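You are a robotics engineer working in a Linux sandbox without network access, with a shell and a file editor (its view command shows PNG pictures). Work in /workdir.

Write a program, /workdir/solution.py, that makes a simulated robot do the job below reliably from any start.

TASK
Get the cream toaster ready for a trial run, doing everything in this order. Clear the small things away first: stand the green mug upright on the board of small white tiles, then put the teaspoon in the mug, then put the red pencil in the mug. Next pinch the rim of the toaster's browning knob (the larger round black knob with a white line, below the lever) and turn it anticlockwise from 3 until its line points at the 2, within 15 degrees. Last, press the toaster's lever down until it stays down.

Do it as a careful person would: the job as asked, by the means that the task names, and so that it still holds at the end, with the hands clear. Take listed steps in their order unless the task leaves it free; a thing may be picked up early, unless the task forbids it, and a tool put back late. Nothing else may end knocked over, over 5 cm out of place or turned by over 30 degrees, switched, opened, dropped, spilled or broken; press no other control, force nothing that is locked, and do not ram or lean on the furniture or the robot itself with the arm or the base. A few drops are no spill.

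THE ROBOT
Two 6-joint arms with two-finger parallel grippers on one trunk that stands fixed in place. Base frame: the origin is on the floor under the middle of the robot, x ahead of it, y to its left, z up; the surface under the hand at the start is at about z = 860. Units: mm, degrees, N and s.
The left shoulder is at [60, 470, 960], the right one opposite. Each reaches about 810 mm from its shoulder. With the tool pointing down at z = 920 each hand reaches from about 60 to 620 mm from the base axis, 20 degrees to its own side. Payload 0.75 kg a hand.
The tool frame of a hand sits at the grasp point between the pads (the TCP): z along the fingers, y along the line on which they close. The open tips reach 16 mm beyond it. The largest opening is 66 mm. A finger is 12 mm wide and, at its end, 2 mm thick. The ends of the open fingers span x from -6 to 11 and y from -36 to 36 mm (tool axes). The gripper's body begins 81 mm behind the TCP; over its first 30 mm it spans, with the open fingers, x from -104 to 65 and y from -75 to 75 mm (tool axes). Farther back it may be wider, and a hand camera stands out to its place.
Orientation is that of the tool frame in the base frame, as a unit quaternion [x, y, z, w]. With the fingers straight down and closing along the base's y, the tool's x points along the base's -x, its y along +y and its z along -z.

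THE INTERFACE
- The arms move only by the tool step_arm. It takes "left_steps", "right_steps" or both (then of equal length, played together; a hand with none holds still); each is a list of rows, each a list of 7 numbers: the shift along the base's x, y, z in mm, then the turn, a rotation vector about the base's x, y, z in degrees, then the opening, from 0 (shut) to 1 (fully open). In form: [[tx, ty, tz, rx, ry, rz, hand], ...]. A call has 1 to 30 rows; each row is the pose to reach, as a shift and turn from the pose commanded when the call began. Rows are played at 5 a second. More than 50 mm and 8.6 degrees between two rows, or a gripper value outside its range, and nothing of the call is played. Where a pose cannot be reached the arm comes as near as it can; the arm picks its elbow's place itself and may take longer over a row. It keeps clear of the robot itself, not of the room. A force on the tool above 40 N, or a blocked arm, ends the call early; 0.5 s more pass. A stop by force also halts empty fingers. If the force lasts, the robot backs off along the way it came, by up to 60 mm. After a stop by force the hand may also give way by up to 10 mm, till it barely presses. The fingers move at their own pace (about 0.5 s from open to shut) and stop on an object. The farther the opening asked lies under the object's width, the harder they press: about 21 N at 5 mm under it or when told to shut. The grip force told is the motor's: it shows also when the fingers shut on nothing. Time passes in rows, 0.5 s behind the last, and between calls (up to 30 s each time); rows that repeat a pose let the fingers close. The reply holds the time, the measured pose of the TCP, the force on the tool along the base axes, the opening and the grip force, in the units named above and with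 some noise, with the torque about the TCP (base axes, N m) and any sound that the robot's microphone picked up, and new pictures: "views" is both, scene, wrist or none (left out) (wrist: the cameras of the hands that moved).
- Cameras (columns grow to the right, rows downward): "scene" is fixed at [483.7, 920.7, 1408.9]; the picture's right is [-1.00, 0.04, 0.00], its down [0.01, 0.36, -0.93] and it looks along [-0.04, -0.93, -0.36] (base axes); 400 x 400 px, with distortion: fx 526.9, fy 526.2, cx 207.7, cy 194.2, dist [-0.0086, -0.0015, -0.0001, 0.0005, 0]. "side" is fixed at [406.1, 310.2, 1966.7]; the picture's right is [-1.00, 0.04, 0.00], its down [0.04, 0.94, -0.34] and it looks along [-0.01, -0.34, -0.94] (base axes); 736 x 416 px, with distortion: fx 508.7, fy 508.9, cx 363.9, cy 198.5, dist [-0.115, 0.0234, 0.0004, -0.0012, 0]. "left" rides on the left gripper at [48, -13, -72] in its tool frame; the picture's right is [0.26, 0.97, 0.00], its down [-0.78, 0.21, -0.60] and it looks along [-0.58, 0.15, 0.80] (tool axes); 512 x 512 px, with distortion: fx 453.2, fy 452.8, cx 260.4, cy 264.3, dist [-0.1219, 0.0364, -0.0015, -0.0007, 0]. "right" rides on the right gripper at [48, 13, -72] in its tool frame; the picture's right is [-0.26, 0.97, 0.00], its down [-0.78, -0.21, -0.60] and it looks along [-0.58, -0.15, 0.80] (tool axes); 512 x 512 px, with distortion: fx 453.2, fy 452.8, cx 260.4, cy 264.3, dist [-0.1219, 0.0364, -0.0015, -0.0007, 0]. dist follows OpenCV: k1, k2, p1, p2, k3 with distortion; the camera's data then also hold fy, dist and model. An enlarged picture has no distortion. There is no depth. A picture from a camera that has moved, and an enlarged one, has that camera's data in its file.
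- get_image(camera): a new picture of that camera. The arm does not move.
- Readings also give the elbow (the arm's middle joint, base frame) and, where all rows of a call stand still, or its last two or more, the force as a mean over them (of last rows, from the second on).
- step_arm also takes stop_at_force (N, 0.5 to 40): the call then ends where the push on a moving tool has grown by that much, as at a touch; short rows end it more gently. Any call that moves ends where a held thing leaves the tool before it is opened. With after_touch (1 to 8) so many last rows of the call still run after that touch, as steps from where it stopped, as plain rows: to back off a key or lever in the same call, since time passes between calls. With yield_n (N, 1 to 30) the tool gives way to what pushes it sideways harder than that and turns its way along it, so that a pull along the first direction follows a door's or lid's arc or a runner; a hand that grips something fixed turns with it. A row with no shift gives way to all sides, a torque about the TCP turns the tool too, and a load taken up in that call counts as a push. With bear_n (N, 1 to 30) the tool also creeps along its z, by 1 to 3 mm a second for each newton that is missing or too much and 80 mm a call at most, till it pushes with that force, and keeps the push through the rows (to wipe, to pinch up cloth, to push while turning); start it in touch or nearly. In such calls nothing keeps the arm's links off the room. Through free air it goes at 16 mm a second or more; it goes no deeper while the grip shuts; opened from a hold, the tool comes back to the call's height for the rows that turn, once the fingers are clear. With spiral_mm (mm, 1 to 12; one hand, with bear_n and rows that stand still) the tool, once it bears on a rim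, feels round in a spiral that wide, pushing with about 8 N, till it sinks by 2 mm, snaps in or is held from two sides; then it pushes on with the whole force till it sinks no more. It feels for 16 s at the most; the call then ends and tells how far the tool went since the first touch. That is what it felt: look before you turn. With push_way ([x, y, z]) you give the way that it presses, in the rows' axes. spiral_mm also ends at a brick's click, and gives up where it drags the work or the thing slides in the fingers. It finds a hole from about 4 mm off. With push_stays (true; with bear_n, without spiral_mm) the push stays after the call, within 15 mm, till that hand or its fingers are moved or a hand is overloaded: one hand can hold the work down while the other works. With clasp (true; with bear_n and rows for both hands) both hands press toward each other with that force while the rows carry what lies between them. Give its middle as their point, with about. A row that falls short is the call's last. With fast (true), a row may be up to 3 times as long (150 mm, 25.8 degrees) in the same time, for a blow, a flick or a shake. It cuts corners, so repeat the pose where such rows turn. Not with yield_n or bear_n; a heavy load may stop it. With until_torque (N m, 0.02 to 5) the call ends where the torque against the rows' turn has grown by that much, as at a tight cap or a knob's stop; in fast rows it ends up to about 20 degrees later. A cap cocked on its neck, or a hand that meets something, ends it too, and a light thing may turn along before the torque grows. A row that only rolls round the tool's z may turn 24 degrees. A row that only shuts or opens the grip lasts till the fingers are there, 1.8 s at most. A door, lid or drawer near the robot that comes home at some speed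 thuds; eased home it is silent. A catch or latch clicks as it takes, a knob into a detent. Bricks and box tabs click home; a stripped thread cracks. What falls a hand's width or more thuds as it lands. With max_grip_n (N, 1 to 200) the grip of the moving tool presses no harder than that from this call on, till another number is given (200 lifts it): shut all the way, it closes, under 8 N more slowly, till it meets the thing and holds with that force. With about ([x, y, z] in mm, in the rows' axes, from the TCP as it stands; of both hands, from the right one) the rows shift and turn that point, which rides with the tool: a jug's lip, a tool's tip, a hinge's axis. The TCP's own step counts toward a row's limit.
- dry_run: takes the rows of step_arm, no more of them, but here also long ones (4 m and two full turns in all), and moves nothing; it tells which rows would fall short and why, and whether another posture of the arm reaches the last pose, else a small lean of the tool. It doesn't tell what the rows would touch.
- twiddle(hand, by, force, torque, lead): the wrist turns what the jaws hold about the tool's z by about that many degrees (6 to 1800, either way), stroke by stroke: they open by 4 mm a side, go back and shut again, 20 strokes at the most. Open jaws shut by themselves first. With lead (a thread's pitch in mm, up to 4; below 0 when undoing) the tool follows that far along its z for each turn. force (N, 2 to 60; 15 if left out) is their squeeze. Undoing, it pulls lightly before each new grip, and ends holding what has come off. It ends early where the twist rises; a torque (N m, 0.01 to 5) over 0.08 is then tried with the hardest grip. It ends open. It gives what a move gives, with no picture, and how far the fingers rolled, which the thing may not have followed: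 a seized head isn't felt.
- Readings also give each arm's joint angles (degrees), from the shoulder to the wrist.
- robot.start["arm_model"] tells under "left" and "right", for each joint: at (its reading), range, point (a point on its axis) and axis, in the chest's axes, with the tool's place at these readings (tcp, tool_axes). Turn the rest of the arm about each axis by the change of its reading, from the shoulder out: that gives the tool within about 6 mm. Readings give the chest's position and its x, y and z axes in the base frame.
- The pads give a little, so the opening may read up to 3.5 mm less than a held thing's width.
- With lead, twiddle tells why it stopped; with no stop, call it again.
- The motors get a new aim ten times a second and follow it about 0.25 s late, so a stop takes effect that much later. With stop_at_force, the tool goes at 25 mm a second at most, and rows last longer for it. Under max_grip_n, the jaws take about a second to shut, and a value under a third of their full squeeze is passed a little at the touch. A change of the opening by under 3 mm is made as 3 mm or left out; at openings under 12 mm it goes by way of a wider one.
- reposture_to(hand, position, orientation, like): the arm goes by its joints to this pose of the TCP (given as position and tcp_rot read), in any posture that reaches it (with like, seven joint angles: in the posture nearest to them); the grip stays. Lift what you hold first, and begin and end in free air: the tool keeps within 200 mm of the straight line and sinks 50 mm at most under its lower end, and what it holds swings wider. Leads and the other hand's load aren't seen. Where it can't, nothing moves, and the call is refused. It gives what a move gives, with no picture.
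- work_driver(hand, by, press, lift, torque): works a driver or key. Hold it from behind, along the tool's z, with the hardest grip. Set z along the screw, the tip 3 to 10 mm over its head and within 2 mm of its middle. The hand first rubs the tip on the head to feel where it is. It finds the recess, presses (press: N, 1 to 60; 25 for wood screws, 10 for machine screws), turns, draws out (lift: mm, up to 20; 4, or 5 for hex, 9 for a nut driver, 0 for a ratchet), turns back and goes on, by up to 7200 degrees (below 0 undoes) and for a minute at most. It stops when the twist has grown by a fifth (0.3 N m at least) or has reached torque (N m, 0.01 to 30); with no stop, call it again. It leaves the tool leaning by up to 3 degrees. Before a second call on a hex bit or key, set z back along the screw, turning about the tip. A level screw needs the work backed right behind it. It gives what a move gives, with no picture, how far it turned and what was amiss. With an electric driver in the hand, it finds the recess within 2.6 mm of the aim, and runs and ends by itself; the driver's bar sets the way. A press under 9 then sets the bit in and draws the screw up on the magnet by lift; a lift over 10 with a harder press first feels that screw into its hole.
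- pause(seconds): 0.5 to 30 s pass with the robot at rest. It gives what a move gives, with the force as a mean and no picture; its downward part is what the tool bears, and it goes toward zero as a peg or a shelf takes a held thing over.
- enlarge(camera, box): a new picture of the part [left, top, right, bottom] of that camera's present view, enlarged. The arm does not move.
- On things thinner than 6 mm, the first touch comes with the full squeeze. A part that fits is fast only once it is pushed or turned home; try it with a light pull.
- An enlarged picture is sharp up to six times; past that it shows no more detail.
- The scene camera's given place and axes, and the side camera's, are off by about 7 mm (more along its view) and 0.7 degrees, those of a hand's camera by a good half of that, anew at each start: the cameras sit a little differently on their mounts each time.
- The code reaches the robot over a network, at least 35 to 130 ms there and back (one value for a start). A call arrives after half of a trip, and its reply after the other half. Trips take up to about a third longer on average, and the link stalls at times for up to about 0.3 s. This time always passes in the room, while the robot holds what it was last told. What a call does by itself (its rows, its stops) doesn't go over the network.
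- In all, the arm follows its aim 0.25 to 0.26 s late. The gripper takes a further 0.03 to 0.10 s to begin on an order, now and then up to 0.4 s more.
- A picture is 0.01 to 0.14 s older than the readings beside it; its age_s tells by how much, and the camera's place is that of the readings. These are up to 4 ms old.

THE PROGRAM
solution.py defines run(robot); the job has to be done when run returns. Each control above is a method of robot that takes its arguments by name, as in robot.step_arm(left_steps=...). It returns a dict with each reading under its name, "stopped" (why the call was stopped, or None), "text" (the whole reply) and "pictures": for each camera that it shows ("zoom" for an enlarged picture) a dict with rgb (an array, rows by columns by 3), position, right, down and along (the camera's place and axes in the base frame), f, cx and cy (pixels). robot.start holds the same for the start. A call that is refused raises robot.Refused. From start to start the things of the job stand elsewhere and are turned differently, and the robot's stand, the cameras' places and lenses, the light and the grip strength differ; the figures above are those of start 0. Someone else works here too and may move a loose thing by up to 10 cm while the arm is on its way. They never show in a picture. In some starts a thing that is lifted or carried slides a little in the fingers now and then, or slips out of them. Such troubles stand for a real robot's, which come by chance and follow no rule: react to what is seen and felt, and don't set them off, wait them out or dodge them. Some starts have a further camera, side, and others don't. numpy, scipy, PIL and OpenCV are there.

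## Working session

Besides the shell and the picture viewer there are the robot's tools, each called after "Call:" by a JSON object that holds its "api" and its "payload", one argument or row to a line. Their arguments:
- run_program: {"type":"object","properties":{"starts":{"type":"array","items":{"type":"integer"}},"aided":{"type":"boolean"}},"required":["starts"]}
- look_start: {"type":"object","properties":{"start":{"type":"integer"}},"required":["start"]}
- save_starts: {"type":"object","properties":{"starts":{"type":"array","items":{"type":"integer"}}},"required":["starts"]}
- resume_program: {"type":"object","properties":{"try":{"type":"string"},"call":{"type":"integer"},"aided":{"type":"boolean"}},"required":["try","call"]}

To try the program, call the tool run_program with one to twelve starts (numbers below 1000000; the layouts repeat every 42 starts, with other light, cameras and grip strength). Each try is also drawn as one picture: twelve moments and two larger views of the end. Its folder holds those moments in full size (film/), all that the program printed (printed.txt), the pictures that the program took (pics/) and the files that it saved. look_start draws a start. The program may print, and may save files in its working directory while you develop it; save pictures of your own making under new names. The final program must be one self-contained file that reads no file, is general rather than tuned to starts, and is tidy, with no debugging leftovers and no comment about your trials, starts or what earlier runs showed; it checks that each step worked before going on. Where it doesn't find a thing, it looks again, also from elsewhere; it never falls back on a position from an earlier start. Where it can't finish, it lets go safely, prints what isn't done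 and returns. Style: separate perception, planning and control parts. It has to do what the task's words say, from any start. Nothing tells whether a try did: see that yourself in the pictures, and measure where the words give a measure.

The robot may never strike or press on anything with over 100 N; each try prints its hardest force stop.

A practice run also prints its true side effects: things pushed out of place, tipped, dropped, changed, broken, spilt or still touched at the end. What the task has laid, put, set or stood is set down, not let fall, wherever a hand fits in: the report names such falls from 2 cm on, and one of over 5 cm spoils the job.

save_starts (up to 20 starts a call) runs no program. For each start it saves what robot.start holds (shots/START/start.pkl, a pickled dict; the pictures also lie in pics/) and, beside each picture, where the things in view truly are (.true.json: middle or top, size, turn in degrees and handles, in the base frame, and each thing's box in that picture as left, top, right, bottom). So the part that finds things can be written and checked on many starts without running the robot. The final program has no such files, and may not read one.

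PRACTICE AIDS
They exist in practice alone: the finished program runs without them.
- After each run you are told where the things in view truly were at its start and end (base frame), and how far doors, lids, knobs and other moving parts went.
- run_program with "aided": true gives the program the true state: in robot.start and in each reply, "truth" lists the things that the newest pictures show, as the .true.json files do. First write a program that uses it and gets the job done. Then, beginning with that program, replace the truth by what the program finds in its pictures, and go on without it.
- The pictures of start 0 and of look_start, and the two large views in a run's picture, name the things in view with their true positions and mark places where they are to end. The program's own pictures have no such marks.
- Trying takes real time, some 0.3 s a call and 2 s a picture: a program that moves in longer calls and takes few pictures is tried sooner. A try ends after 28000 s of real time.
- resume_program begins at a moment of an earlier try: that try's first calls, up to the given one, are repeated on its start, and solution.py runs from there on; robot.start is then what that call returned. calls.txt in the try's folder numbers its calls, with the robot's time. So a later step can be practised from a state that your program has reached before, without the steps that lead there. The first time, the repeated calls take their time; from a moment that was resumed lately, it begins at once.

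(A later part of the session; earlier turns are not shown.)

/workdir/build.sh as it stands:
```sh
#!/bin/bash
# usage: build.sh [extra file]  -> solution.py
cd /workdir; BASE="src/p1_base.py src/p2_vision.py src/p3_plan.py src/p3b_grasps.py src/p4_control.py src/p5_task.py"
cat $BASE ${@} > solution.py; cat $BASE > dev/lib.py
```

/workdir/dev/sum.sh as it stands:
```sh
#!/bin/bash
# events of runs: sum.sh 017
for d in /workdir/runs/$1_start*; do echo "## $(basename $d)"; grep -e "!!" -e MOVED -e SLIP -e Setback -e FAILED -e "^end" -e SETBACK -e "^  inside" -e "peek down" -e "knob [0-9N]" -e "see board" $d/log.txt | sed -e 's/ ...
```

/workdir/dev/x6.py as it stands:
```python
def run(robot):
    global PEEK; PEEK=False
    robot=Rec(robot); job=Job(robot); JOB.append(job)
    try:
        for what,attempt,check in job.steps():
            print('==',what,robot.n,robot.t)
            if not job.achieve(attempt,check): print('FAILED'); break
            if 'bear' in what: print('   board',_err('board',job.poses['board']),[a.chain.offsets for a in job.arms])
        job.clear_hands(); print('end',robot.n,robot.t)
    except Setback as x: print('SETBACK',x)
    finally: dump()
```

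```bash
cd /workdir && sed -n 271,540p src/p5_task.py
```

```text
    def move_mug(self):
        def planner(chain, room):
            return plan_mug_move(chain, room.without("mug", "contents"), self.poses["mug"], goal)

        goal = origin(self.known("board"))
        self.locate("mug")
        arm, plan = self.best_plan(planner, "carry the mug")
        pick, lifted, *carrying, place = plan.stations @ plan.hold
        self.poise(arm, hovering(pick), RIM_OPENING)
        offset = self.mug_offset(arm.view())
        arm.glide(raised(offset @ pick, 28), offset @ pick, speed=50.0)
        arm.settle(offset @ pick, 1.5)
        self.pinch(arm, "mug", 0.3, 18)
        arm.load = [(*carry(inverse(plan.hold), [(0, 0, MUG_HEIGHT / 2)])[0], 62)]
        self.held = Held("mug", plan.hold, offset @ pick)
        peek(self,arm,'gripped')
        arm.glide(offset @ lifted, *carrying, speed=110.0)
        peek(self,arm,'carried')
        arm.feel_to(place, early=20.0)
        peek(self,arm,'down')
        self.let_go(arm, RIM_OPENING)
        self.poses["mug"] = plan.stations[-1]
        arm.glide(raised(place, 28), hovering(place))

    def mug_within_board(self):
        local = origin(inverse(self.known("board")) @ self.known("mug"))
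        return (np.abs(local[:2]) < np.array(BOARD_HALF) - MUG_RADIUS).all()

    def mug_on_board(self):
        tiles = grid(np.linspace(-105, 105, 15), np.linspace(-75, 75, 11), [0])
        if bare(self.locate("mug"), carry(self.known("board"), tiles)).mean() > 0.06:
            self.locate("board")
            self.locate("mug")
        return self.mug_within_board()

    # -------------------------------------------------------------------------------------- spoon and pencil

    def take_stick(self, arm, name, plan):
        pick = plan.stations[0] @ plan.hold
        self.poise(arm, hovering(pick), STICK_OPENING)
        if self.on_bench(name) and not stick_lies_at(STICKS[name], arm.view(), plan.stations[0]):
            raise Setback(f"the {name} is no longer where it was")
        arm.glide(raised(pick, 24))
        arm.feel_to(pick, beyond=2.0 + STICK_OPENING / 2 * abs(pick[2, 1]))     # a canted hand sinks as it shuts
        self.pinch(arm, name, 1.5, 13)
        arm.load, self.held = stick_balls(STICKS[name], plan.hold), Held(name, plan.hold, pick)
        arm.glide(raised(pick, STICK_LIFT))
        peek(self,arm,'lifted')

    def rake_stick(self, name, planner):
        arm, plan = self.best_plan(planner, f"draw the {name} out")
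        start, *_, end = plan.stations @ plan.hold
        self.poise(arm, hovering(start), 0.0)
        arm.glide(raised(start, 28), start, end, hovering(end), speed=45.0, free=False)
        self.poses[name] = plan.stations[-1]

    def relay_stick(self, name):
        """Bring a stick to where a hand can take it in a hold that is fit for the mug."""
        stick, pose, mug = STICKS[name], self.poses[name], self.poses["mug"]
        places = free_places(self.room(self.arms[0]), stick, self.poses)
        onward = np.min([direct_costs(arm.chain, self.room(arm), stick, places, mug)[0] for arm in self.arms], (0, 2, 3))

        def planner(chain, room):
            return plan_stick_relay(chain, room, stick, pose, places, onward)

        raking = partial(plan_stick_rake, stick=stick, pose=pose)
        if self.on_bench(name) and self.least_cost(raking) + RAKE_COST < self.least_cost(planner):
            return self.rake_stick(name, raking)
        arm, plan = self.best_plan(planner, f"shift the {name}")
        footprint = grid(np.linspace(-stick.half, stick.half, 9), (-18, 0, 18), [0])
        view = self.look([arm], carry(plan.stations[-1], footprint), (340, 75, ALL_ROUND))
        points = carry(places, footprint)
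        freed = Block(pose, (stick.half + 15, 25), BENCH + 1).distance(points) < 0
        onward[~(bare(view, points) | freed).all(1)] += 100
        arm, plan = self.best_plan(planner, f"shift the {name}")

        self.take_stick(arm, name, plan)
        place = plan.stations[-1] @ plan.hold
        self.travel(arm, arm.chain.solve(raised(place, STICK_LIFT)))
        arm.feel_to(place)
        self.let_go(arm, STICK_OPENING)
        self.poses[name] = plan.stations[-1]
        arm.glide(raised(place, 28), hovering(place))

    def lower_stick(self, arm, name, inside):
        """Feel a held stick down to the mug's floor; where it comes to stand on something higher, try beside that."""
        for aside in shift([0, 14, -7, -7], [0, 0, 12, -12]):
            arm.glide(aside @ raised(inside, FEEL_INSIDE), free=False)
            touch = arm.feel_to(aside @ inside, early=FEEL_INSIDE, beyond=0.0)
            print('  lowered',name,touch[2,3].round(1))
            if touch[2, 3] < 18:
                return
            arm.glide(raised(arm.pose, 15), free=False)
        raise Setback(f"the {name} does not go down into the mug")

    def move_stick(self, name):
        def planner(chain, room):
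            return plan_stick_move(chain, room, STICKS[name], self.poses[name], self.poses["mug"])

        if not self.mug_within_board():
            self.move_mug()
            self.locate("mug")
        self.locate(name)
        for _ in range(2):
            if not self.on_bench(name) or self.least_cost(planner) > RELAY_COST:
                self.relay_stick(name)
                self.locate(name)
        arm, plan = self.best_plan(planner, f"put the {name} in the mug")
        self.take_stick(arm, name, plan)
        self.brought.add(name)
        above, entering, _, inside = plan.stations[1:] @ plan.hold
        self.travel(arm, arm.chain.solve(above))
        arm.settle(above, 2.5)
        self.confirm_mug()
        peek(self,arm,'above',above)
        try:
            arm.glide(entering, speed=60.0, free=False)
            self.lower_stick(arm, name, inside)
        except Setback:
            arm.glide(above, free=False)
            raise
        peek(self,arm,'inside',inside)
        self.let_go(arm, 26.0)
        self.contents.add(name)
        arm.glide(raised(backed(arm.pose, 50), 25))

    def stick_in_mug(self, name):
        """Whether a stick shows inside the mug; one that leans towards the camera needs a view from another side."""
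        if name not in self.brought:
            return False
        sight, view = SIGHTS["mug"], self.locate("mug")
        for views_left in (2, 1, 0):
            mug, _ = find_rim(view, self.poses["mug"], 5)
            clearness = stick_inside(view, mug, STICKS[name].cue_inside)
            print('  inside',name,round(clearness,2),in_mug(name))
            if clearness > 0.52:
                self.contents.add(name)
                return True
            if not views_left:
                self.contents.discard(name)
                return False
            x, y, _ = origin(mug) - view.eye
            view = self.look(self.arms, carry(mug, sight.points), (250, 70, np.degrees(np.arctan2(y, x)) + (70, 290)))

    # -------------------------------------------------------------------------------------- toaster

    def knob_error(self, arms=None):
        """How far the knob has still to be turned clockwise."""
        for _ in range(3):
            angle = knob_angle(self.locate("toaster", arms), self.poses["toaster"])
            print('  knob',angle)
            if angle is not None:
                return wrapped(KNOB_GOAL - angle)
        raise Setback("the knob's line does not show")

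    def turn_knob(self):
        def planner(chain, room):
            return plan_knob_turn(chain, room.without("knobs", "lever", floor=BENCH), self.poses["toaster"], by)

        by = -50.0
        self.known("toaster")
        arm, _ = self.best_plan(planner, "turn the knob")
        by = self.knob_error([arm])
        _, plan = self.best_plan(planner, "turn the knob", [arm])
        turning = plan.stations @ plan.hold
        start = turning[0]
        self.poise(arm, raised(backed(start, 40), 45), KNOB_OPENING)
        arm.glide(backed(start, 35), backed(start, 10))
        arm.settle(backed(start, 10))
        turning = arm.feel_to(start, self.poses["toaster"][:3, 0], early=0.0, beyond=-1.5) @ turning
        self.pinch(arm, "knob", 17, 26)
        arm.glide(*turning[1:], speed=50.0, free=False)
        arm.grip(KNOB_OPENING)
        arm.glide(backed(turning[-1], 35), raised(backed(turning[-1], 40), 45))

    def knob_at_two(self):
        return abs(self.knob_error()) < 8

    def press_lever(self):
        def planner(chain, room):
            return plan_lever_press(chain, room.without("lever"), self.poses["toaster"])

        self.known("toaster")
        arm, _ = self.best_plan(planner, "press the lever")
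        if arm is not self.active:
            self.locate("toaster", [arm])
        _, plan = self.best_plan(planner, "press the lever", [arm])
        above, touch = plan.stations[:2] @ plan.hold
        self.poise(arm, backed(above, 30), 0.0)
        arm.glide(above, raised(touch, 5))
        arm.settle(raised(touch, 5))
        arm.push_down(touch, LEVER_TRAVEL)
        arm.glide(raised(touch, 30 - LEVER_TRAVEL), backed(above, 30), free=False)

    def lever_down(self):
        drop = lever_drop(self.locate("toaster"), self.poses["toaster"])
        print('  lever',drop)
        return drop is not None and drop > 0.8 * LEVER_TRAVEL

    # -------------------------------------------------------------------------------------- the whole

    def put_back(self, arm):
        """Set the held thing down where it was taken from, unless it has slipped out."""
        name, _, source = self.held
        room = self.room(arm).without("mug", "handle", "contents") if name == "mug" else None
        for _ in range(ATTEMPTS):
            with suppress(Setback):
                if len(arm.load):
                    self.travel(arm, arm.chain.solve(raised(source, 60)), room)
                    arm.feel_to(source, early=12.0)
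                return

    def recover(self):
        """Free the hand that was at work."""
        arm = self.active
        if arm is None:
            return
        if self.held is not None:
            self.put_back(arm)
            last_seen = arm.pose @ inverse(self.held.hold)
            x, y, _ = origin(last_seen)
            self.doubt(self.held.name, placed(x, y, self.ground(x, y)[0], yaw_of(last_seen)))
        with suppress(Setback):
            self.let_go(arm, max(arm.opening, RIM_OPENING))
            arm.glide(raised(backed(arm.pose, 20), 45), free=False)

    def achieve(self, attempt, check):
        """Try a step until its check passes."""
        for _ in range(ATTEMPTS):
            try:
                attempt()
            except Setback as trouble:
                print(f"Setback: {trouble}.")
                self.recover()
            with suppress(Setback):
                if check():
                    return True
        return False

    def prepare(self):
        for arm in self.arms:
            self.park(arm)
        self.calibrate()

    def steps(self):
        return [("getting the bearings", self.prepare, lambda: "board" in self.poses),
                ("finding the toaster", lambda: self.locate("toaster"), lambda: "toaster" in self.poses),
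                ("standing the mug on the tile board", self.move_mug, self.mug_on_board),
                ("putting the teaspoon in the mug", lambda: self.move_stick("spoon"), lambda: self.stick_in_mug("spoon")),
                ("putting the pencil in the mug", lambda: self.move_stick("pencil"), lambda: self.stick_in_mug("pencil")),
                ("turning the knob to 2", self.turn_knob, self.knob_at_two),
                ("pressing the lever down", self.press_lever, self.lever_down)]


def run(robot):
    job = Job(robot)
    steps = job.steps()
    while steps and job.achieve(*steps[0][1:]):
        steps.pop(0)
    with suppress(Setback):
        job.clear_hands()
    print("Not done: " + "; ".join(step[0] for step in steps) + "." if steps else "The toaster is ready.")
```

```bash
cd /workdir && ls -la runs/037_start96 runs/038_start99; tail -30 runs/037_start96/log.txt; ./build.sh dev/rec.py dev/x6.py
```

```text
runs/037_start96:
total 2460
drwxr-xr-x   4 agent agent    4096 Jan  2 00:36 .
drwxr-xr-x 127 agent agent    4096 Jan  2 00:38 ..
-rw-r--r--   1 agent agent 1386252 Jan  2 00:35 a.png
-rw-r--r--   1 agent agent    3404 Jan  1  1970 calls.txt
drwxr-xr-x   2 agent agent    4096 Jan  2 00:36 film
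-rw-r--r--   1 agent agent 1099934 Jan  1  1970 film.png
drwxr-xr-x   2 agent agent    4096 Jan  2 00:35 pics
-rw-r--r--   1 agent agent     331 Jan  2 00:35 printed.txt
-rw-r--r--   1 agent agent     688 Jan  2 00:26 solution.py

runs/038_start99:
total 2500
drwxr-xr-x   4 agent agent    4096 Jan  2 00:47 .
drwxr-xr-x 127 agent agent    4096 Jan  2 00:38 ..
-rw-r--r--   1 agent agent 1415595 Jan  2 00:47 a.png
-rw-r--r--   1 agent agent    2475 Jan  1  1970 calls.txt
drwxr-xr-x   2 agent agent    4096 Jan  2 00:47 film
-rw-r--r--   1 agent agent 1111989 Jan  1  1970 film.png
drwxr-xr-x   2 agent agent    4096 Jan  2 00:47 pics
-rw-r--r--   1 agent agent     329 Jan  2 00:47 printed.txt
-rw-r--r--   1 agent agent     688 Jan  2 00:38 solution.pytail: cannot open 'runs/037_start96/log.txt' for reading: No such file or directory
```

Call:
{"api": "run_program", "payload": {
  "starts": [96,99,108,109,110,111,112,113,114,115,116,117],
  "aided": true
}}

```text
start 96: the program ran to its end; ended at 432 s after 224 calls; force stops 0; side effects: none; picture: runs/039_start96/film.png
truly, at the start (base frame, mm): mug middle [634.0, 171.0, 907.0], turned 87.0 degrees; tile sample board middle [420.0, 306.0, 871.0], turned -90.0 degrees; teaspoon middle [384.0, 81.0, 867.0], turned 94.0 degrees; pencil middle [475.0, -4.0, 864.0], turned -99.0 degrees; toaster browning dial middle [552.0, -24.0, 898.0], turned to 100.0 degrees (shut 0.0, open 250.0); toaster lever middle [661.0, 6.0, 986.0], slid to -0.0 (shut 0.0, open 76.0)
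truly, at the end (base frame, mm): mug middle [433.0, 318.0, 930.0], turned 38.0 degrees; tile sample board middle [420.0, 306.0, 871.0], turned -90.0 degrees; teaspoon middle [421.0, 285.0, 953.0], turned 95.0 degrees; pencil middle [411.0, 289.0, 961.0], turned -100.0 degrees; toaster browning dial middle [551.0, -25.0, 898.0], turned to 49.9 degrees (shut 0.0, open 250.0); toaster lever middle [661.0, 6.0, 911.0], slid to 75.4 (shut 0.0, open 76.0); marked panel middle [420.0, 596.0, 875.0], turned -90.0 degrees
truly, parts that move: toaster browning dial turns from 0 (shut) to 250 (open) degrees: 100 at the start, 49.9 to 101.8 on the way, 49.9 at the end; toaster lever slides from 0 (shut) to 76 (open) mm: -0 at the start, -0 to 76 on the way, 75.4 at the end; toaster cancel button slides from 0 (shut) to 2 (open) mm: -0 at the start, -0 to -0 on the way, -0 at the end; vacuum lifter plunger slides from 0 (shut) to 20 (open) mm: -0 at the start, -0 to -0 on the way, -0 at the end; vacuum release button slides from 0 (shut) to 4 (open) mm: -0 at the start, -0 to -0 on the way, -0 at the end
end 224 431.5

start 99: the program ran to its end; ended at 446 s after 215 calls; force stops 0; side effects: none; picture: runs/039_start99/film.png
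truly, at the start (base frame, mm): mug middle [636.0, 111.0, 907.0], turned 165.0 degrees; tile sample board middle [384.0, 250.0, 871.0], turned -90.0 degrees; teaspoon middle [343.0, -7.0, 867.0], turned -76.0 degrees; pencil middle [484.0, -121.0, 864.0], turned 103.0 degrees; toaster browning dial middle [515.0, -80.0, 898.0], turned to 100.0 degrees (shut 0.0, open 250.0); toaster lever middle [625.0, -50.0, 986.0], slid to -0.0 (shut 0.0, open 76.0); marked panel middle [384.0, 540.0, 875.0], turned -90.0 degrees; MDF panel middle [384.0, 830.0, 875.0], turned -90.0 degrees; toaster cancel button middle [519.0, -20.0, 898.0], slid to -0.0 (shut 0.0, open 2.0)
truly, at the end (base frame, mm): mug middle [390.0, 265.0, 930.0], turned 67.0 degrees; tile sample board middle [384.0, 250.0, 871.0], turned -90.0 degrees; teaspoon middle [407.0, 256.0, 955.0], turned -157.0 degrees; pencil middle [402.0, 243.0, 960.0], turned -177.0 degrees; toaster browning dial middle [515.0, -81.0, 898.0], turned to 50.2 degrees (shut 0.0, open 250.0); toaster lever middle [625.0, -51.0, 911.0], slid to 75.4 (shut 0.0, open 76.0); marked panel middle [384.0, 540.0, 875.0], turned -90.0 degrees
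truly, parts that move: toaster browning dial turns from 0 (shut) to 250 (open) degrees: 100 at the start, 47.5 to 100.1 on the way, 50.2 at the end; toaster lever slides from 0 (shut) to 76 (open) mm: -0 at the start, -0 to 76 on the way, 75.4 at the end; toaster cancel button slides from 0 (shut) to 2 (open) mm: -0 at the start, -0 to -0 on the way, -0 at the end; vacuum lifter plunger slides from 0 (shut) to 20 (open) mm: -0 at the start, -0 to -0 on the way, -0 at the end; vacuum release button slides from 0 (shut) to 4 (open) mm: -0 at the start, -0 to -0 on the way, -0 at the end
end 215 445.8

start 108: the program ran to its end; ended at 436 s after 226 calls; force stops 0; side effects: none; picture: runs/039_start108/film.png
truly, at the start (base frame, mm): mug middle [573.0, 125.0, 907.0], turned 31.0 degrees; tile sample board middle [353.0, 250.0, 871.0], turned -90.0 degrees; teaspoon middle [323.0, -87.0, 867.0], turned -86.0 degrees; pencil middle [367.0, -238.0, 864.0], turned 90.0 degrees; toaster browning dial middle [485.0, -80.0, 898.0], turned to 100.0 degrees (shut 0.0, open 250.0); toaster lever middle [594.0, -50.0, 986.0], slid to -0.0 (shut 0.0, open 76.0); grout sponge middle [553.0, 250.0, 876.0]; toaster middle [625.0, -50.0, 955.0], turned -90.0 degrees
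truly, at the end (base frame, mm): mug middle [370.0, 242.0, 930.0], turned -28.0 degrees; tile sample board middle [353.0, 250.0, 871.0], turned -90.0 degrees; teaspoon middle [368.0, 271.0, 956.0], turned -113.0 degrees; pencil middle [359.0, 231.0, 961.0], turned -76.0 degrees; toaster browning dial middle [484.0, -82.0, 898.0], turned to 50.3 degrees (shut 0.0, open 250.0); toaster lever middle [593.0, -51.0, 911.0], slid to 75.4 (shut 0.0, open 76.0); marked panel middle [353.0, 540.0, 875.0], turned -90.0 degrees; MDF panel middle [353.0, 830.0, 875.0], turned -90.0 degrees
truly, parts that move: toaster browning dial turns from 0 (shut) to 250 (open) degrees: 100 at the start, 50.3 to 100.5 on the way, 50.3 at the end; toaster lever slides from 0 (shut) to 76 (open) mm: -0 at the start, -0 to 76 on the way, 75.4 at the end; toaster cancel button slides from 0 (shut) to 2 (open) mm: -0 at the start, -0 to -0 on the way, -0 at the end; vacuum lifter plunger slides from 0 (shut) to 20 (open) mm: -0 at the start, -0 to -0 on the way, -0 at the end
end 226 435.9

start 109: the program ran to its end; ended at 418 s after 236 calls; force stops 0; side effects: none; picture: runs/039_start109/film.png
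truly, at the start (base frame, mm): mug middle [618.0, 101.0, 907.0], turned -110.0 degrees; tile sample board middle [366.0, 166.0, 871.0], turned -90.0 degrees; teaspoon middle [391.0, -103.0, 867.0], turned 134.0 degrees; pencil middle [370.0, -197.0, 864.0], turned -10.0 degrees; toaster browning dial middle [552.0, -95.0, 898.0], turned to 100.0 degrees (shut 0.0, open 250.0); toaster lever middle [661.0, -65.0, 986.0], slid to -0.0 (shut 0.0, open 76.0); marked panel middle [420.0, 525.0, 875.0], turned -90.0 degrees; toaster cancel button middle [555.0, -35.0, 898.0], slid to -0.0 (shut 0.0, open 2.0)
truly, at the end (base frame, mm): mug middle [345.0, 172.0, 930.0], turned 163.0 degrees; tile sample board middle [366.0, 166.0, 871.0], turned -90.0 degrees; teaspoon middle [367.0, 192.0, 955.0], turned -74.0 degrees; pencil middle [356.0, 148.0, 960.0], turned 95.0 degrees; toaster browning dial middle [551.0, -96.0, 898.0], turned to 49.8 degrees (shut 0.0, open 250.0); toaster lever middle [661.0, -65.0, 911.0], slid to 75.4 (shut 0.0, open 76.0); marked panel middle [420.0, 525.0, 875.0], turned -90.0 degrees
truly, parts that move: toaster browning dial turns from 0 (shut) to 250 (open) degrees: 100 at the start, 48.8 to 100 on the way, 49.8 at the end; toaster lever slides from 0 (shut) to 76 (open) mm: -0 at the start, -0 to 75.9 on the way, 75.4 at the end; toaster cancel button slides from 0 (shut) to 2 (open) mm: -0 at the start, -0 to -0 on the way, -0 at the end; vacuum lifter plunger slides from 0 (shut) to 20 (open) mm: -0 at the start, -0 to -0 on the way, -0 at the end; vacuum release button slides from 0 (shut) to 4 (open) mm: -0 at the start, -0 to -0 on the way, -0 at the end
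end 236 418.3

start 110: the program ran to its end; ended at 394 s after 204 calls; force stops 0; side effects: none; picture: runs/039_start110/film.png
truly, at the start (base frame, mm): mug middle [653.0, 162.0, 907.0], turned 148.0 degrees; tile sample board middle [394.0, 331.0, 871.0], turned -4.0 degrees; teaspoon middle [415.0, 36.0, 867.0], turned -17.0 degrees; pencil middle [396.0, -131.0, 864.0], turned 143.0 degrees; toaster browning dial middle [552.0, -32.0, 898.0], turned to 100.0 degrees (shut 0.0, open 250.0); toaster lever middle [661.0, -2.0, 986.0], slid to -0.0 (shut 0.0, open 76.0); marked panel middle [420.0, 588.0, 875.0], turned -90.0 degrees; MDF panel middle [420.0, 878.0, 875.0], turned -90.0 degrees
truly, at the end (base frame, mm): mug middle [389.0, 336.0, 930.0], turned 101.0 degrees; tile sample board middle [394.0, 331.0, 871.0], turned -4.0 degrees; teaspoon middle [412.0, 307.0, 955.0], turned 153.0 degrees; pencil middle [384.0, 301.0, 961.0], turned -118.0 degrees; toaster browning dial middle [551.0, -33.0, 898.0], turned to 50.0 degrees (shut 0.0, open 250.0); toaster lever middle [660.0, -3.0, 911.0], slid to 75.4 (shut 0.0, open 76.0); marked panel middle [420.0, 588.0, 875.0], turned -90.0 degrees
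truly, parts that move: toaster browning dial turns from 0 (shut) to 250 (open) degrees: 100 at the start, 50 to 101.2 on the way, 50 at the end; toaster lever slides from 0 (shut) to 76 (open) mm: -0 at the start, -0 to 76 on the way, 75.4 at the end; toaster cancel button slides from 0 (shut) to 2 (open) mm: -0 at the start, -0 to -0 on the way, -0 at the end; vacuum lifter plunger slides from 0 (shut) to 20 (open) mm: -0 at the start, -0 to -0 on the way, -0 at the end; vacuum release button slides from 0 (shut) to 4 (open) mm: -0 at the start, -0 to -0 on the way, -0 at the end
end 204 394.4

start 111: the program ran to its end; ended at 575 s after 271 calls; force stops 0; side effects: none; picture: runs/039_start111/film.png
truly, at the start (base frame, mm): mug middle [596.0, 19.0, 907.0], turned 159.0 degrees; tile sample board middle [438.0, 201.0, 871.0], turned -174.0 degrees; teaspoon middle [318.0, -87.0, 867.0], turned 77.0 degrees; pencil middle [367.0, -233.0, 864.0], turned -146.0 degrees; toaster browning dial middle [551.0, -171.0, 898.0], turned to 100.0 degrees (shut 0.0, open 250.0); toaster lever middle [661.0, -141.0, 986.0], slid to -0.0 (shut 0.0, open 76.0); marked panel middle [420.0, 449.0, 875.0], turned -90.0 degrees; toaster cancel button middle [555.0, -111.0, 898.0], slid to -0.0 (shut 0.0, open 2.0); MDF panel middle [420.0, 739.0, 875.0], turned -90.0 degrees; sanding block middle [620.0, 540.0, 875.0], turned -90.0 degrees
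truly, at the end (base frame, mm): mug middle [431.0, 191.0, 930.0], turned -116.0 degrees; tile sample board middle [438.0, 201.0, 871.0], turned -174.0 degrees; teaspoon middle [442.0, 182.0, 954.0], turned 78.0 degrees; pencil middle [450.0, 191.0, 960.0], turned 113.0 degrees; toaster browning dial middle [551.0, -172.0, 898.0], turned to 50.3 degrees (shut 0.0, open 250.0); toaster lever middle [661.0, -142.0, 911.0], slid to 75.4 (shut 0.0, open 76.0); MDF panel middle [420.0, 739.0, 875.0], turned -90.0 degrees; marked panel middle [420.0, 449.0, 875.0], turned -90.0 degrees
truly, parts that move: toaster browning dial turns from 0 (shut) to 250 (open) degrees: 100 at the start, 44.1 to 100 on the way, 50.3 at the end; toaster lever slides from 0 (shut) to 76 (open) mm: -0 at the start, -0 to 76 on the way, 75.4 at the end; toaster cancel button slides from 0 (shut) to 2 (open) mm: -0 at the start, -0 to -0 on the way, -0 at the end; vacuum lifter plunger slides from 0 (shut) to 20 (open) mm: -0 at the start, -0 to -0 on the way, -0 at the end; vacuum release button slides from 0 (shut) to 4 (open) mm: -0 at the start, -0 to -0 on the way, -0 at the end
end 271 575.3

start 112: the program ran to its end; ended at 530 s after 260 calls; force stops 0; side effects: none; picture: runs/039_start112/film.png
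truly, at the start (base frame, mm): mug middle [581.0, 121.0, 907.0], turned 82.0 degrees; tile sample board middle [388.0, 250.0, 871.0], turned -90.0 degrees; teaspoon middle [373.0, 27.0, 867.0], turned 110.0 degrees; pencil middle [356.0, -124.0, 864.0], turned 37.0 degrees; toaster browning dial middle [519.0, -80.0, 898.0], turned to 100.0 degrees (shut 0.0, open 250.0); toaster lever middle [629.0, -50.0, 986.0], slid to -0.0 (shut 0.0, open 76.0); toaster cancel button middle [523.0, -20.0, 898.0], slid to -0.0 (shut 0.0, open 2.0)
truly, at the end (base frame, mm): mug middle [404.0, 256.0, 930.0], turned 31.0 degrees; tile sample board middle [388.0, 250.0, 871.0], turned -90.0 degrees; teaspoon middle [409.0, 257.0, 953.0], turned -151.0 degrees; pencil middle [408.0, 248.0, 961.0], turned 13.0 degrees; toaster browning dial middle [520.0, -80.0, 898.0], turned to 49.7 degrees (shut 0.0, open 250.0); toaster lever middle [629.0, -50.0, 911.0], slid to 75.4 (shut 0.0, open 76.0); marked panel middle [388.0, 540.0, 875.0], turned -90.0 degrees; MDF panel middle [388.0, 830.0, 875.0], turned -90.0 degrees
truly, parts that move: toaster browning dial turns from 0 (shut) to 250 (open) degrees: 100 at the start, 48.8 to 100 on the way, 49.7 at the end; toaster lever slides from 0 (shut) to 76 (open) mm: -0 at the start, -0 to 76 on the way, 75.4 at the end; toaster cancel button slides from 0 (shut) to 2 (open) mm: -0 at the start, -0 to -0 on the way, -0 at the end; vacuum lifter plunger slides from 0 (shut) to 20 (open) mm: -0 at the start, -0 to -0 on the way, -0 at the end; vacuum release button slides from 0 (shut) to 4 (open) mm: -0 at the start, -0 to -0 on the way, -0 at the end
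end 260 529.6

start 113: the program ran to its end; ended at 432 s after 217 calls; force stops 0; side effects: none; picture: runs/039_start113/film.png
truly, at the start (base frame, mm): mug middle [650.0, 203.0, 907.0], turned -162.0 degrees; tile sample board middle [379.0, 347.0, 871.0], turned -5.0 degrees; teaspoon middle [389.0, 102.0, 867.0], turned 168.0 degrees; pencil middle [429.0, -86.0, 864.0], turned -129.0 degrees; toaster browning dial middle [552.0, -8.0, 898.0], turned to 100.0 degrees (shut 0.0, open 250.0); toaster lever middle [661.0, 22.0, 986.0], slid to -0.0 (shut 0.0, open 76.0); toaster cancel button middle [555.0, 52.0, 898.0], slid to -0.0 (shut 0.0, open 2.0)
truly, at the end (base frame, mm): mug middle [363.0, 360.0, 930.0], turned 133.0 degrees; tile sample board middle [379.0, 347.0, 871.0], turned -5.0 degrees; teaspoon middle [395.0, 345.0, 952.0], turned -180.0 degrees; pencil middle [392.0, 356.0, 960.0], turned -153.0 degrees; toaster browning dial middle [551.0, -8.0, 898.0], turned to 49.8 degrees (shut 0.0, open 250.0); toaster lever middle [661.0, 22.0, 911.0], slid to 75.4 (shut 0.0, open 76.0); marked panel middle [420.0, 612.0, 875.0], turned -90.0 degrees
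truly, parts that move: toaster browning dial turns from 0 (shut) to 250 (open) degrees: 100 at the start, 48.8 to 100.3 on the way, 49.8 at the end; toaster lever slides from 0 (shut) to 76 (open) mm: -0 at the start, -0 to 75.8 on the way, 75.4 at the end; toaster cancel button slides from 0 (shut) to 2 (open) mm: -0 at the start, -0 to -0 on the way, -0 at the end; vacuum lifter plunger slides from 0 (shut) to 20 (open) mm: -0 at the start, -0 to -0 on the way, -0 at the end; vacuum release button slides from 0 (shut) to 4 (open) mm: -0 at the start, -0 to -0 on the way, -0 at the end
end 217 432.2

start 114: the program ran to its end; ended at 616 s after 318 calls; force stops 0; side effects: none; picture: runs/039_start114/film.png
truly, at the start (base frame, mm): mug middle [630.0, 84.0, 907.0], turned -93.0 degrees; tile sample board middle [357.0, 218.0, 871.0], turned -92.0 degrees; teaspoon middle [456.0, -29.0, 867.0], turned 121.0 degrees; pencil middle [336.0, -118.0, 864.0], turned 114.0 degrees; toaster browning dial middle [551.0, -125.0, 898.0], turned to 100.0 degrees (shut 0.0, open 250.0); toaster lever middle [661.0, -95.0, 986.0], slid to -0.0 (shut 0.0, open 76.0); toaster cancel button middle [555.0, -65.0, 898.0], slid to -0.0 (shut 0.0, open 2.0)
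truly, at the end (base frame, mm): mug middle [382.0, 206.0, 930.0], turned -33.0 degrees; tile sample board middle [357.0, 218.0, 871.0], turned -92.0 degrees; teaspoon middle [356.0, 205.0, 948.0], turned 26.0 degrees; pencil middle [386.0, 218.0, 961.0], turned -1.0 degrees; toaster browning dial middle [552.0, -125.0, 898.0], turned to 50.2 degrees (shut 0.0, open 250.0); toaster lever middle [661.0, -95.0, 911.0], slid to 75.4 (shut 0.0, open 76.0); marked panel middle [420.0, 495.0, 875.0], turned -90.0 degrees; MDF panel middle [420.0, 785.0, 875.0], turned -90.0 degrees
truly, parts that move: toaster browning dial turns from 0 (shut) to 250 (open) degrees: 100 at the start, 50.2 to 100.4 on the way, 50.2 at the end; toaster lever slides from 0 (shut) to 76 (open) mm: -0 at the start, -0 to 76 on the way, 75.4 at the end; toaster cancel button slides from 0 (shut) to 2 (open) mm: -0 at the start, -0 to -0 on the way, -0 at the end; vacuum lifter plunger slides from 0 (shut) to 20 (open) mm: -0 at the start, -0 to -0 on the way, -0 at the end
end 318 615.5

start 115: the program ran to its end; ended at 878 s after 488 calls; force stops 0; side effects: none; picture: runs/039_start115/film.png
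truly, at the start (base frame, mm): mug middle [600.0, 39.0, 907.0], turned 27.0 degrees; tile sample board middle [402.0, 181.0, 871.0], turned 93.0 degrees; teaspoon middle [363.0, -54.0, 867.0], turned -168.0 degrees; pencil middle [370.0, -306.0, 864.0], turned -168.0 degrees; toaster browning dial middle [552.0, -167.0, 898.0], turned to 100.0 degrees (shut 0.0, open 250.0); toaster lever middle [661.0, -137.0, 986.0], slid to -0.0 (shut 0.0, open 76.0); marked panel middle [420.0, 453.0, 875.0], turned -90.0 degrees; toaster cancel button middle [555.0, -107.0, 898.0], slid to -0.0 (shut 0.0, open 2.0); MDF panel middle [420.0, 743.0, 875.0], turned -90.0 degrees; toaster middle [692.0, -137.0, 955.0], turned -90.0 degrees
truly, at the end (base frame, mm): mug middle [419.0, 173.0, 930.0], turned -21.0 degrees; tile sample board middle [402.0, 181.0, 871.0], turned 93.0 degrees; teaspoon middle [428.0, 179.0, 955.0], turned -171.0 degrees; pencil middle [379.0, -318.0, 864.0], turned -166.0 degrees; toaster lever middle [661.0, -137.0, 986.0], slid to -0.0 (shut 0.0, open 76.0); MDF panel middle [420.0, 743.0, 875.0], turned -90.0 degrees; marked panel middle [420.0, 453.0, 875.0], turned -90.0 degrees
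truly, parts that move: toaster browning dial turns from 0 (shut) to 250 (open) degrees: 100 at the start, 100 to 100 on the way, 100 at the end; toaster lever slides from 0 (shut) to 76 (open) mm: -0 at the start, -0 to -0 on the way, -0 at the end; toaster cancel button slides from 0 (shut) to 2 (open) mm: -0 at the start, -0 to -0 on the way, -0 at the end; vacuum lifter plunger slides from 0 (shut) to 20 (open) mm: -0 at the start, -0 to -0 on the way, -0 at the end; vacuum release button slides from 0 (shut) to 4 (open) mm: -0 at the start, -0 to -0 on the way, -0 at the end
FAILED
end 488 877.6

start 116: the program ran to its end; ended at 406 s after 221 calls; force stops 0; side effects: none; picture: runs/039_start116/film.png
truly, at the start (base frame, mm): mug middle [593.0, -63.0, 907.0], turned 169.0 degrees; tile sample board middle [411.0, 61.0, 871.0], turned -88.0 degrees; teaspoon middle [400.0, -157.0, 867.0], turned 104.0 degrees; pencil middle [486.0, -310.0, 864.0], turned 89.0 degrees; toaster browning dial middle [551.0, -280.0, 898.0], turned to 100.0 degrees (shut 0.0, open 250.0); toaster lever middle [661.0, -250.0, 986.0], slid to -0.0 (shut 0.0, open 76.0); marked panel middle [420.0, 340.0, 875.0], turned -90.0 degrees; MDF panel middle [420.0, 630.0, 875.0], turned -90.0 degrees; toaster cancel button middle [555.0, -220.0, 898.0], slid to -0.0 (shut 0.0, open 2.0); sanding block middle [620.0, 490.0, 875.0], turned -90.0 degrees
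truly, at the end (base frame, mm): mug middle [399.0, 61.0, 930.0], turned -163.0 degrees; tile sample board middle [411.0, 61.0, 871.0], turned -88.0 degrees; teaspoon middle [439.0, 55.0, 956.0], turned 139.0 degrees; pencil middle [417.0, 85.0, 960.0], turned -93.0 degrees; toaster browning dial middle [555.0, -281.0, 898.0], turned to 49.6 degrees (shut 0.0, open 250.0); toaster lever middle [665.0, -251.0, 911.0], slid to 75.4 (shut 0.0, open 76.0); MDF panel middle [420.0, 630.0, 875.0], turned -90.0 degrees; marked panel middle [420.0, 340.0, 875.0], turned -90.0 degrees
truly, parts that move: toaster browning dial turns from 0 (shut) to 250 (open) degrees: 100 at the start, 40 to 100 on the way, 49.6 at the end; toaster lever slides from 0 (shut) to 76 (open) mm: -0 at the start, -0 to 75.9 on the way, 75.4 at the end; toaster cancel button slides from 0 (shut) to 2 (open) mm: -0 at the start, -0 to -0 on the way, -0 at the end; vacuum lifter plunger slides from 0 (shut) to 20 (open) mm: -0 at the start, -0 to -0 on the way, -0 at the end; vacuum release button slides from 0 (shut) to 4 (open) mm: -0 at the start, -0 to -0 on the way, -0 at the end
end 221 405.7

start 117: the program ran to its end; ended at 437 s after 219 calls; force stops 0; side effects: none; picture: runs/039_start117/film.png
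truly, at the start (base frame, mm): mug middle [556.0, 131.0, 907.0], turned 90.0 degrees; tile sample board middle [356.0, 250.0, 871.0], turned -90.0 degrees; teaspoon middle [332.0, 83.0, 867.0], turned 171.0 degrees; pencil middle [414.0, -240.0, 864.0], turned -96.0 degrees; toaster browning dial middle [488.0, -80.0, 898.0], turned to 100.0 degrees (shut 0.0, open 250.0); toaster lever middle [597.0, -50.0, 986.0], slid to -0.0 (shut 0.0, open 76.0); toaster cancel button middle [491.0, -20.0, 898.0], slid to -0.0 (shut 0.0, open 2.0); toaster middle [628.0, -50.0, 955.0], turned -90.0 degrees; grout sponge middle [556.0, 250.0, 876.0]
truly, at the end (base frame, mm): mug middle [375.0, 258.0, 930.0], turned 22.0 degrees; tile sample board middle [356.0, 250.0, 871.0], turned -90.0 degrees; teaspoon middle [382.0, 257.0, 955.0], turned -178.0 degrees; pencil middle [365.0, 224.0, 969.0], turned -68.0 degrees; toaster browning dial middle [487.0, -81.0, 898.0], turned to 50.1 degrees (shut 0.0, open 250.0); toaster lever middle [597.0, -50.0, 911.0], slid to 75.4 (shut 0.0, open 76.0); marked panel middle [356.0, 540.0, 875.0], turned -90.0 degrees; MDF panel middle [356.0, 830.0, 875.0], turned -90.0 degrees
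truly, parts that move: toaster browning dial turns from 0 (shut) to 250 (open) degrees: 100 at the start, 48 to 100 on the way, 50.1 at the end; toaster lever slides from 0 (shut) to 76 (open) mm: -0 at the start, -0 to 75.8 on the way, 75.4 at the end; toaster cancel button slides from 0 (shut) to 2 (open) mm: -0 at the start, -0 to -0 on the way, -0 at the end; vacuum lifter plunger slides from 0 (shut) to 20 (open) mm: -0 at the start, -0 to -0 on the way, -0 at the end; vacuum release button slides from 0 (shut) to 4 (open) mm: -0 at the start, -0 to -0 on the way, -0 at the end
end 219 437.4
```

```bash
cd /workdir && dev/sum.sh 039; grep -h lowered runs/039_*/log.txt | tr '\n' ';'
```

```text
## 039_start108
 inside spoon 0.94 True; inside pencil 1 True; knob 100; knob 48;end 226 435.9;
## 039_start109
 inside spoon 0.56 True; inside pencil 0.53 True; knob 100; knob 46;end 236 418.3;
## 039_start110
 MOVED mug [653, 162, 907] [705, 145, 907] calls 36 37 tilt 0;Setback: the mug is no longer where it was.; MOVED mug [705, 145, 907] [723, 150, 911] calls 57 58 tilt 24; inside spoon 0.91 True; inside pencil 0.97 True; knob 100; knob 48;end 204 394.4;
## 039_start111
Setback: the tile board was moved during the calibration.; MOVED mug [596, 19, 907] [605, 20, 910] calls 78 79 tilt 10; inside spoon 0.95 True; inside pencil 1 True; knob 102; knob 50;end 271 575.3;
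## 039_start112
 inside spoon 0.75 True; MOVED pencil [356, -124, 864] [414, -126, 864] calls 132 133 tilt 6; MOVED pencil [414, -126, 864] [423, -127, 864] calls 133 134 tilt 0;Setback: the pencil is no longer where it was.; inside pencil 1 True; knob 100; knob 52;end 260 529.6;
## 039_start113
 inside spoon 0.97 True; inside pencil 1 True; knob 102; knob 48;end 217 432.2;
## 039_start114
 !! call 105 row 8 (left hand): SLIP; SLIP spoon [448.8, -24.1, 954.8] [('mug', [382, 206, 930], 0), ('teaspoon', [474, -55, 867], 13), ('pencil', [336, -118, 864], 0)];Setback: the left arm reports: stopped in row 8 (left hand): SLIP; !! call 127 row 6 (left hand): SLIP; SLIP spoon [458.5, -53.4, 940.9] [('mug', [382, 206, 930], 0), ('teaspoon', [475, -57, 867], 13), ('pencil', [336, -118, 864], 0)];Setback: the left arm reports: stopped in row 6 (left hand): SLIP; inside spoon 0.43 True; inside spoon 1 True; inside pencil 1 True; knob 100; knob 48;end 318 615.5;
## 039_start115
 !! call 41 row 8 (left hand): SLIP; SLIP mug [556.5, 33.6, 1019] [('mug', [585, 28, 907], 0), ('teaspoon', [363, -54, 867], 0), ('pencil', [370, -306, 864], 0)];Setback: the left arm reports: stopped in row 8 (left hand): SLIP; inside spoon 0.81 True;Setback: the pencil does not go down into the mug.; inside pencil 0 False; inside pencil 0 False; inside pencil 0 False;Setback: the pencil does not go down into the mug.; inside pencil 0 False; inside pencil 0 False; inside pencil 0 False;Setback: the pencil does not go down into the mug.; inside pencil 0 False; inside pencil 0 False; inside pencil 0 False;Setback: the pencil does not go down into the mug.; inside pencil 0 False; inside pencil 0 False; inside pencil 0 False;Setback: the pencil does not go down into the mug.; inside pencil 0 False; inside pencil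 0 False; inside pencil 0 False;FAILED;end 488 877.6;
## 039_start116
 MOVED mug [593, -63, 907] [599, -53, 914] calls 40 41 tilt 17; inside spoon 0.91 True; inside pencil 1 True; knob 104; knob 38; knob 40; knob 48;end 221 405.7;
## 039_start117
 inside spoon 0.86 True; inside pencil 1 True; knob 102; knob 50;end 219 437.4;
## 039_start96
 inside spoon 1 True; inside pencil 1 True; knob 100; knob 50;end 224 431.5;
## 039_start99
 inside spoon 0.83 True; inside pencil 1 True; knob 100; knob 48;end 215 445.8;
  lowered spoon -4.5;  lowered pencil 5.2;  lowered spoon 48.9;  lowered spoon -0.9;  lowered pencil 50.7;  lowered pencil 37.6;  lowered pencil 45.2;  lowered pencil -5.5;  lowered spoon -6.5;  lowered pencil 4.5;  lowered spoon 2.7;  lowered pencil -0.1;  lowered spoon -3.1;  lowered pencil 2.8;  lowered spoon -0.5;  lowered pencil -6.0;  lowered spoon -2.2;  lowered pencil 44.0;  lowered pencil 39.4;  lowered pencil 1.9;  lowered spoon -2.7;  lowered pencil 54.8;  lowered pencil 57.0;  lowered pencil 44.8;  lowered pencil 59.1;  lowered pencil 42.4;  lowered pencil 45.3;  lowered pencil 54.3;  lowered pencil 59.9;  lowered pencil 54.6;  lowered pencil 58.8;  lowered pencil 62.2;  lowered pencil 60.8;  lowered pencil 59.4;  lowered pencil 57.1;  lowered pencil 57.0;  lowered pencil 58.5;  lowered pencil 63.4;  lowered pencil 65.7;  lowered pencil 53.3;  lowered pencil 57.3;  lowered spoon -0.7;  lowered pencil -6.8;  lowered spoon 0.6;  lowered pencil 3.0;  lowered spoon -0.9;  lowered pencil 13.0;  lowered spoon -6.0;  lowered pencil -8.4;
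```

```bash
cd /workdir && sed -n '/putting the pencil/,$p' runs/039_start115/log.txt | cut -c1-200 | head -120
```

```text
== putting the pencil in the mug 146 308.7
   see hint pencil v0s 0.03 d2111 el25 [0.1 1.2 0.  0. ]
   see hint pencil v28s 0.03 d2112 el25 [-2.2 -0.1  0.   0. ]
   see hint pencil v29l 0.71 d486 el46 [-7.3 -2.   0.  -1.1]
   see pencil v30r 0.93 d265 el85 [-7.2 -6.   0.   0.1]
  plan put the pencil in the mug right 66 tilt 20 lean 0 [ 36. -11. 143. -16.  31.  36.]
    feel 3.0 4.1 2.0
    feel 7.0 0.2 2.2
    eased 1.4 [-10.0, -6.5, 0.5]
  width 6.1
   see confirm mug v32s 0.68 d1675 el31 [   9.3   -5.1    0.  -108.7]
    feel -52.0 7.0 -58.0
    feel -48.0 6.0 -52.0
    feel -44.0 -2.8 -54.8
    eased -61.4 [-14.5, -19.2, -3.8]
  lowered pencil 54.8
    feel -52.0 10.3 -55.2
    feel -48.0 -1.8 -57.0
    eased -64.7 [-14.1, -15.5, -2.8]
  lowered pencil 57.0
    feel -52.0 2.2 -57.7
    feel -48.0 6.0 -51.7
    feel -44.0 4.3 -47.4
    feel -40.0 5.0 -42.4
    feel -36.0 -2.4 -44.8
    eased -47.5 [-13.9, -16.7, -3.7]
  lowered pencil 44.8
    feel -52.0 -1.2 -59.1
    eased -59.1 [-5.3, -10.6, -3.3]
  lowered pencil 59.1
Setback: the pencil does not go down into the mug.
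    feel -8.0 3.9 -9.4
    feel -4.0 4.3 -5.1
    feel 0.0 3.7 -1.4
    feel 4.0 2.3 0.9
    feel 8.0 0.3 1.3
    eased 0.4 [-8.9, -6.0, -1.3]
   see mug v33l 0.76 d298 el56 [ 5.6 -2.   0.  -4.6]
  inside pencil 0.0 False
  inside pencil 0.0 False
  inside pencil 0.0 False
   see pencil v36r 0.93 d266 el81 [-7.  -6.   0.   0.5]
  plan put the pencil in the mug right 67 tilt 20 lean 0 [ 35. -11. 143. -15.  30.  34.]
    feel 3.0 1.9 2.1
    feel 7.0 0.2 2.3
    eased 2.1 [-1.3, 1.1, 10.7]
  width 6.1
   see confirm mug v38s 0.68 d1675 el31 [   9.3   -5.3    0.  -108.7]
    feel -52.0 3.5 -55.8
    feel -48.0 6.5 -49.3
    feel -44.0 1.3 -48.0
    feel -40.0 4.8 -43.1
    feel -36.0 0.7 -42.4
    eased -40.9 [-11.4, -15.2, -2.0]
  lowered pencil 42.4
    feel -52.0 5.5 -54.6
    feel -48.0 5.7 -48.8
    feel -44.0 4.6 -44.2
    feel -40.0 -1.1 -45.3
    eased -44.2 [-14.0, -17.8, -3.3]
  lowered pencil 45.3
    feel -52.0 -1.2 -53.4
    feel -48.0 -1.0 -54.3
    eased -51.9 [-11.4, -14.4, -4.1]
  lowered pencil 54.3
    feel -52.0 -4.6 -59.9
    eased -55.3 [-11.1, -15.0, -4.7]
  lowered pencil 59.9
Setback: the pencil does not go down into the mug.
    feel -8.0 4.2 -7.4
    feel -4.0 3.6 -3.8
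    feel 0.0 3.5 -0.3
    feel 4.0 1.7 1.4
    feel 8.0 0.6 2.0
    eased 1.7 [-8.5, -5.6, -0.1]
   see mug v39l 0.79 d295 el54 [ 6.  -1.   0.  -0.4]
  inside pencil 0.0 False
  inside pencil 0.0 False
  inside pencil 0.0 False
   see pencil v42r 0.94 d263 el80 [-9.4 -5.9  0.  -0.3]
   see pencil v43r 0.94 d266 el79 [-9.3 -6.9  0.  -0.3]
  plan put the pencil in the mug right 69 tilt 20 lean 0 [ 34. -11. 143. -14.  30.  33.]
    feel 3.0 3.7 1.8
    feel 7.0 0.3 2.1
    eased 2.0 [-7.9, -2.5, 9.4]
  width 6.1
   see confirm mug v45s 0.68 d1675 el31 [   9.4   -5.3    0.  -108.7]
    feel -52.0 4.6 -55.4
    feel -48.0 0.7 -54.6
    eased -54.1 [-14.2, -17.5, -3.5]
  lowered pencil 54.6
    feel -52.0 0.7 -58.8
    eased -56.5 [-12.5, -15.0, -3.8]
  lowered pencil 58.8
    feel -52.0 -1.2 -62.2
    eased -65.3 [-16.1, -21.0, -2.6]
  lowered pencil 62.2
    feel -52.0 1.0 -60.8
    eased -58.7 [-11.5, -16.0, -2.7]
  lowered pencil 60.8
Setback: the pencil does not go down into the mug.
    feel -8.0 4.1 -8.1
    feel -4.0 3.4 -4.7
    feel 0.0 3.5 -1.2
    feel 4.0 3.1 1.9
    feel 8.0 0.0 2.0
    eased 1.9 [-0.2, 0.9, 5.0]
   see mug v46l 0.74 d304 el58 [ 5.6 -1.3  0.  -4.2]
  inside pencil 0.0 False
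  inside pencil 0.0 False
  inside pencil 0.0 False
   see pencil v49r 0.93 d270 el84 [-8.3 -7.3  0.  -0. ]
  plan put the pencil in the mug right 68 tilt 20 lean 0 [ 33. -11. 143. -14.  30.  31.]
    feel 3.0 2.5 2.0
    feel 7.0 0.2 2.2
    eased 2.1 [1.5, -0.3, 16.8]
  width 6.1
   see confirm mug v51s 0.68 d1675 el31 [   9.3   -5.1    0.  -108.7]
    feel -52.0 0.6 -59.4
    eased -57.4 [-15.5, -18.9, -3.3]
```

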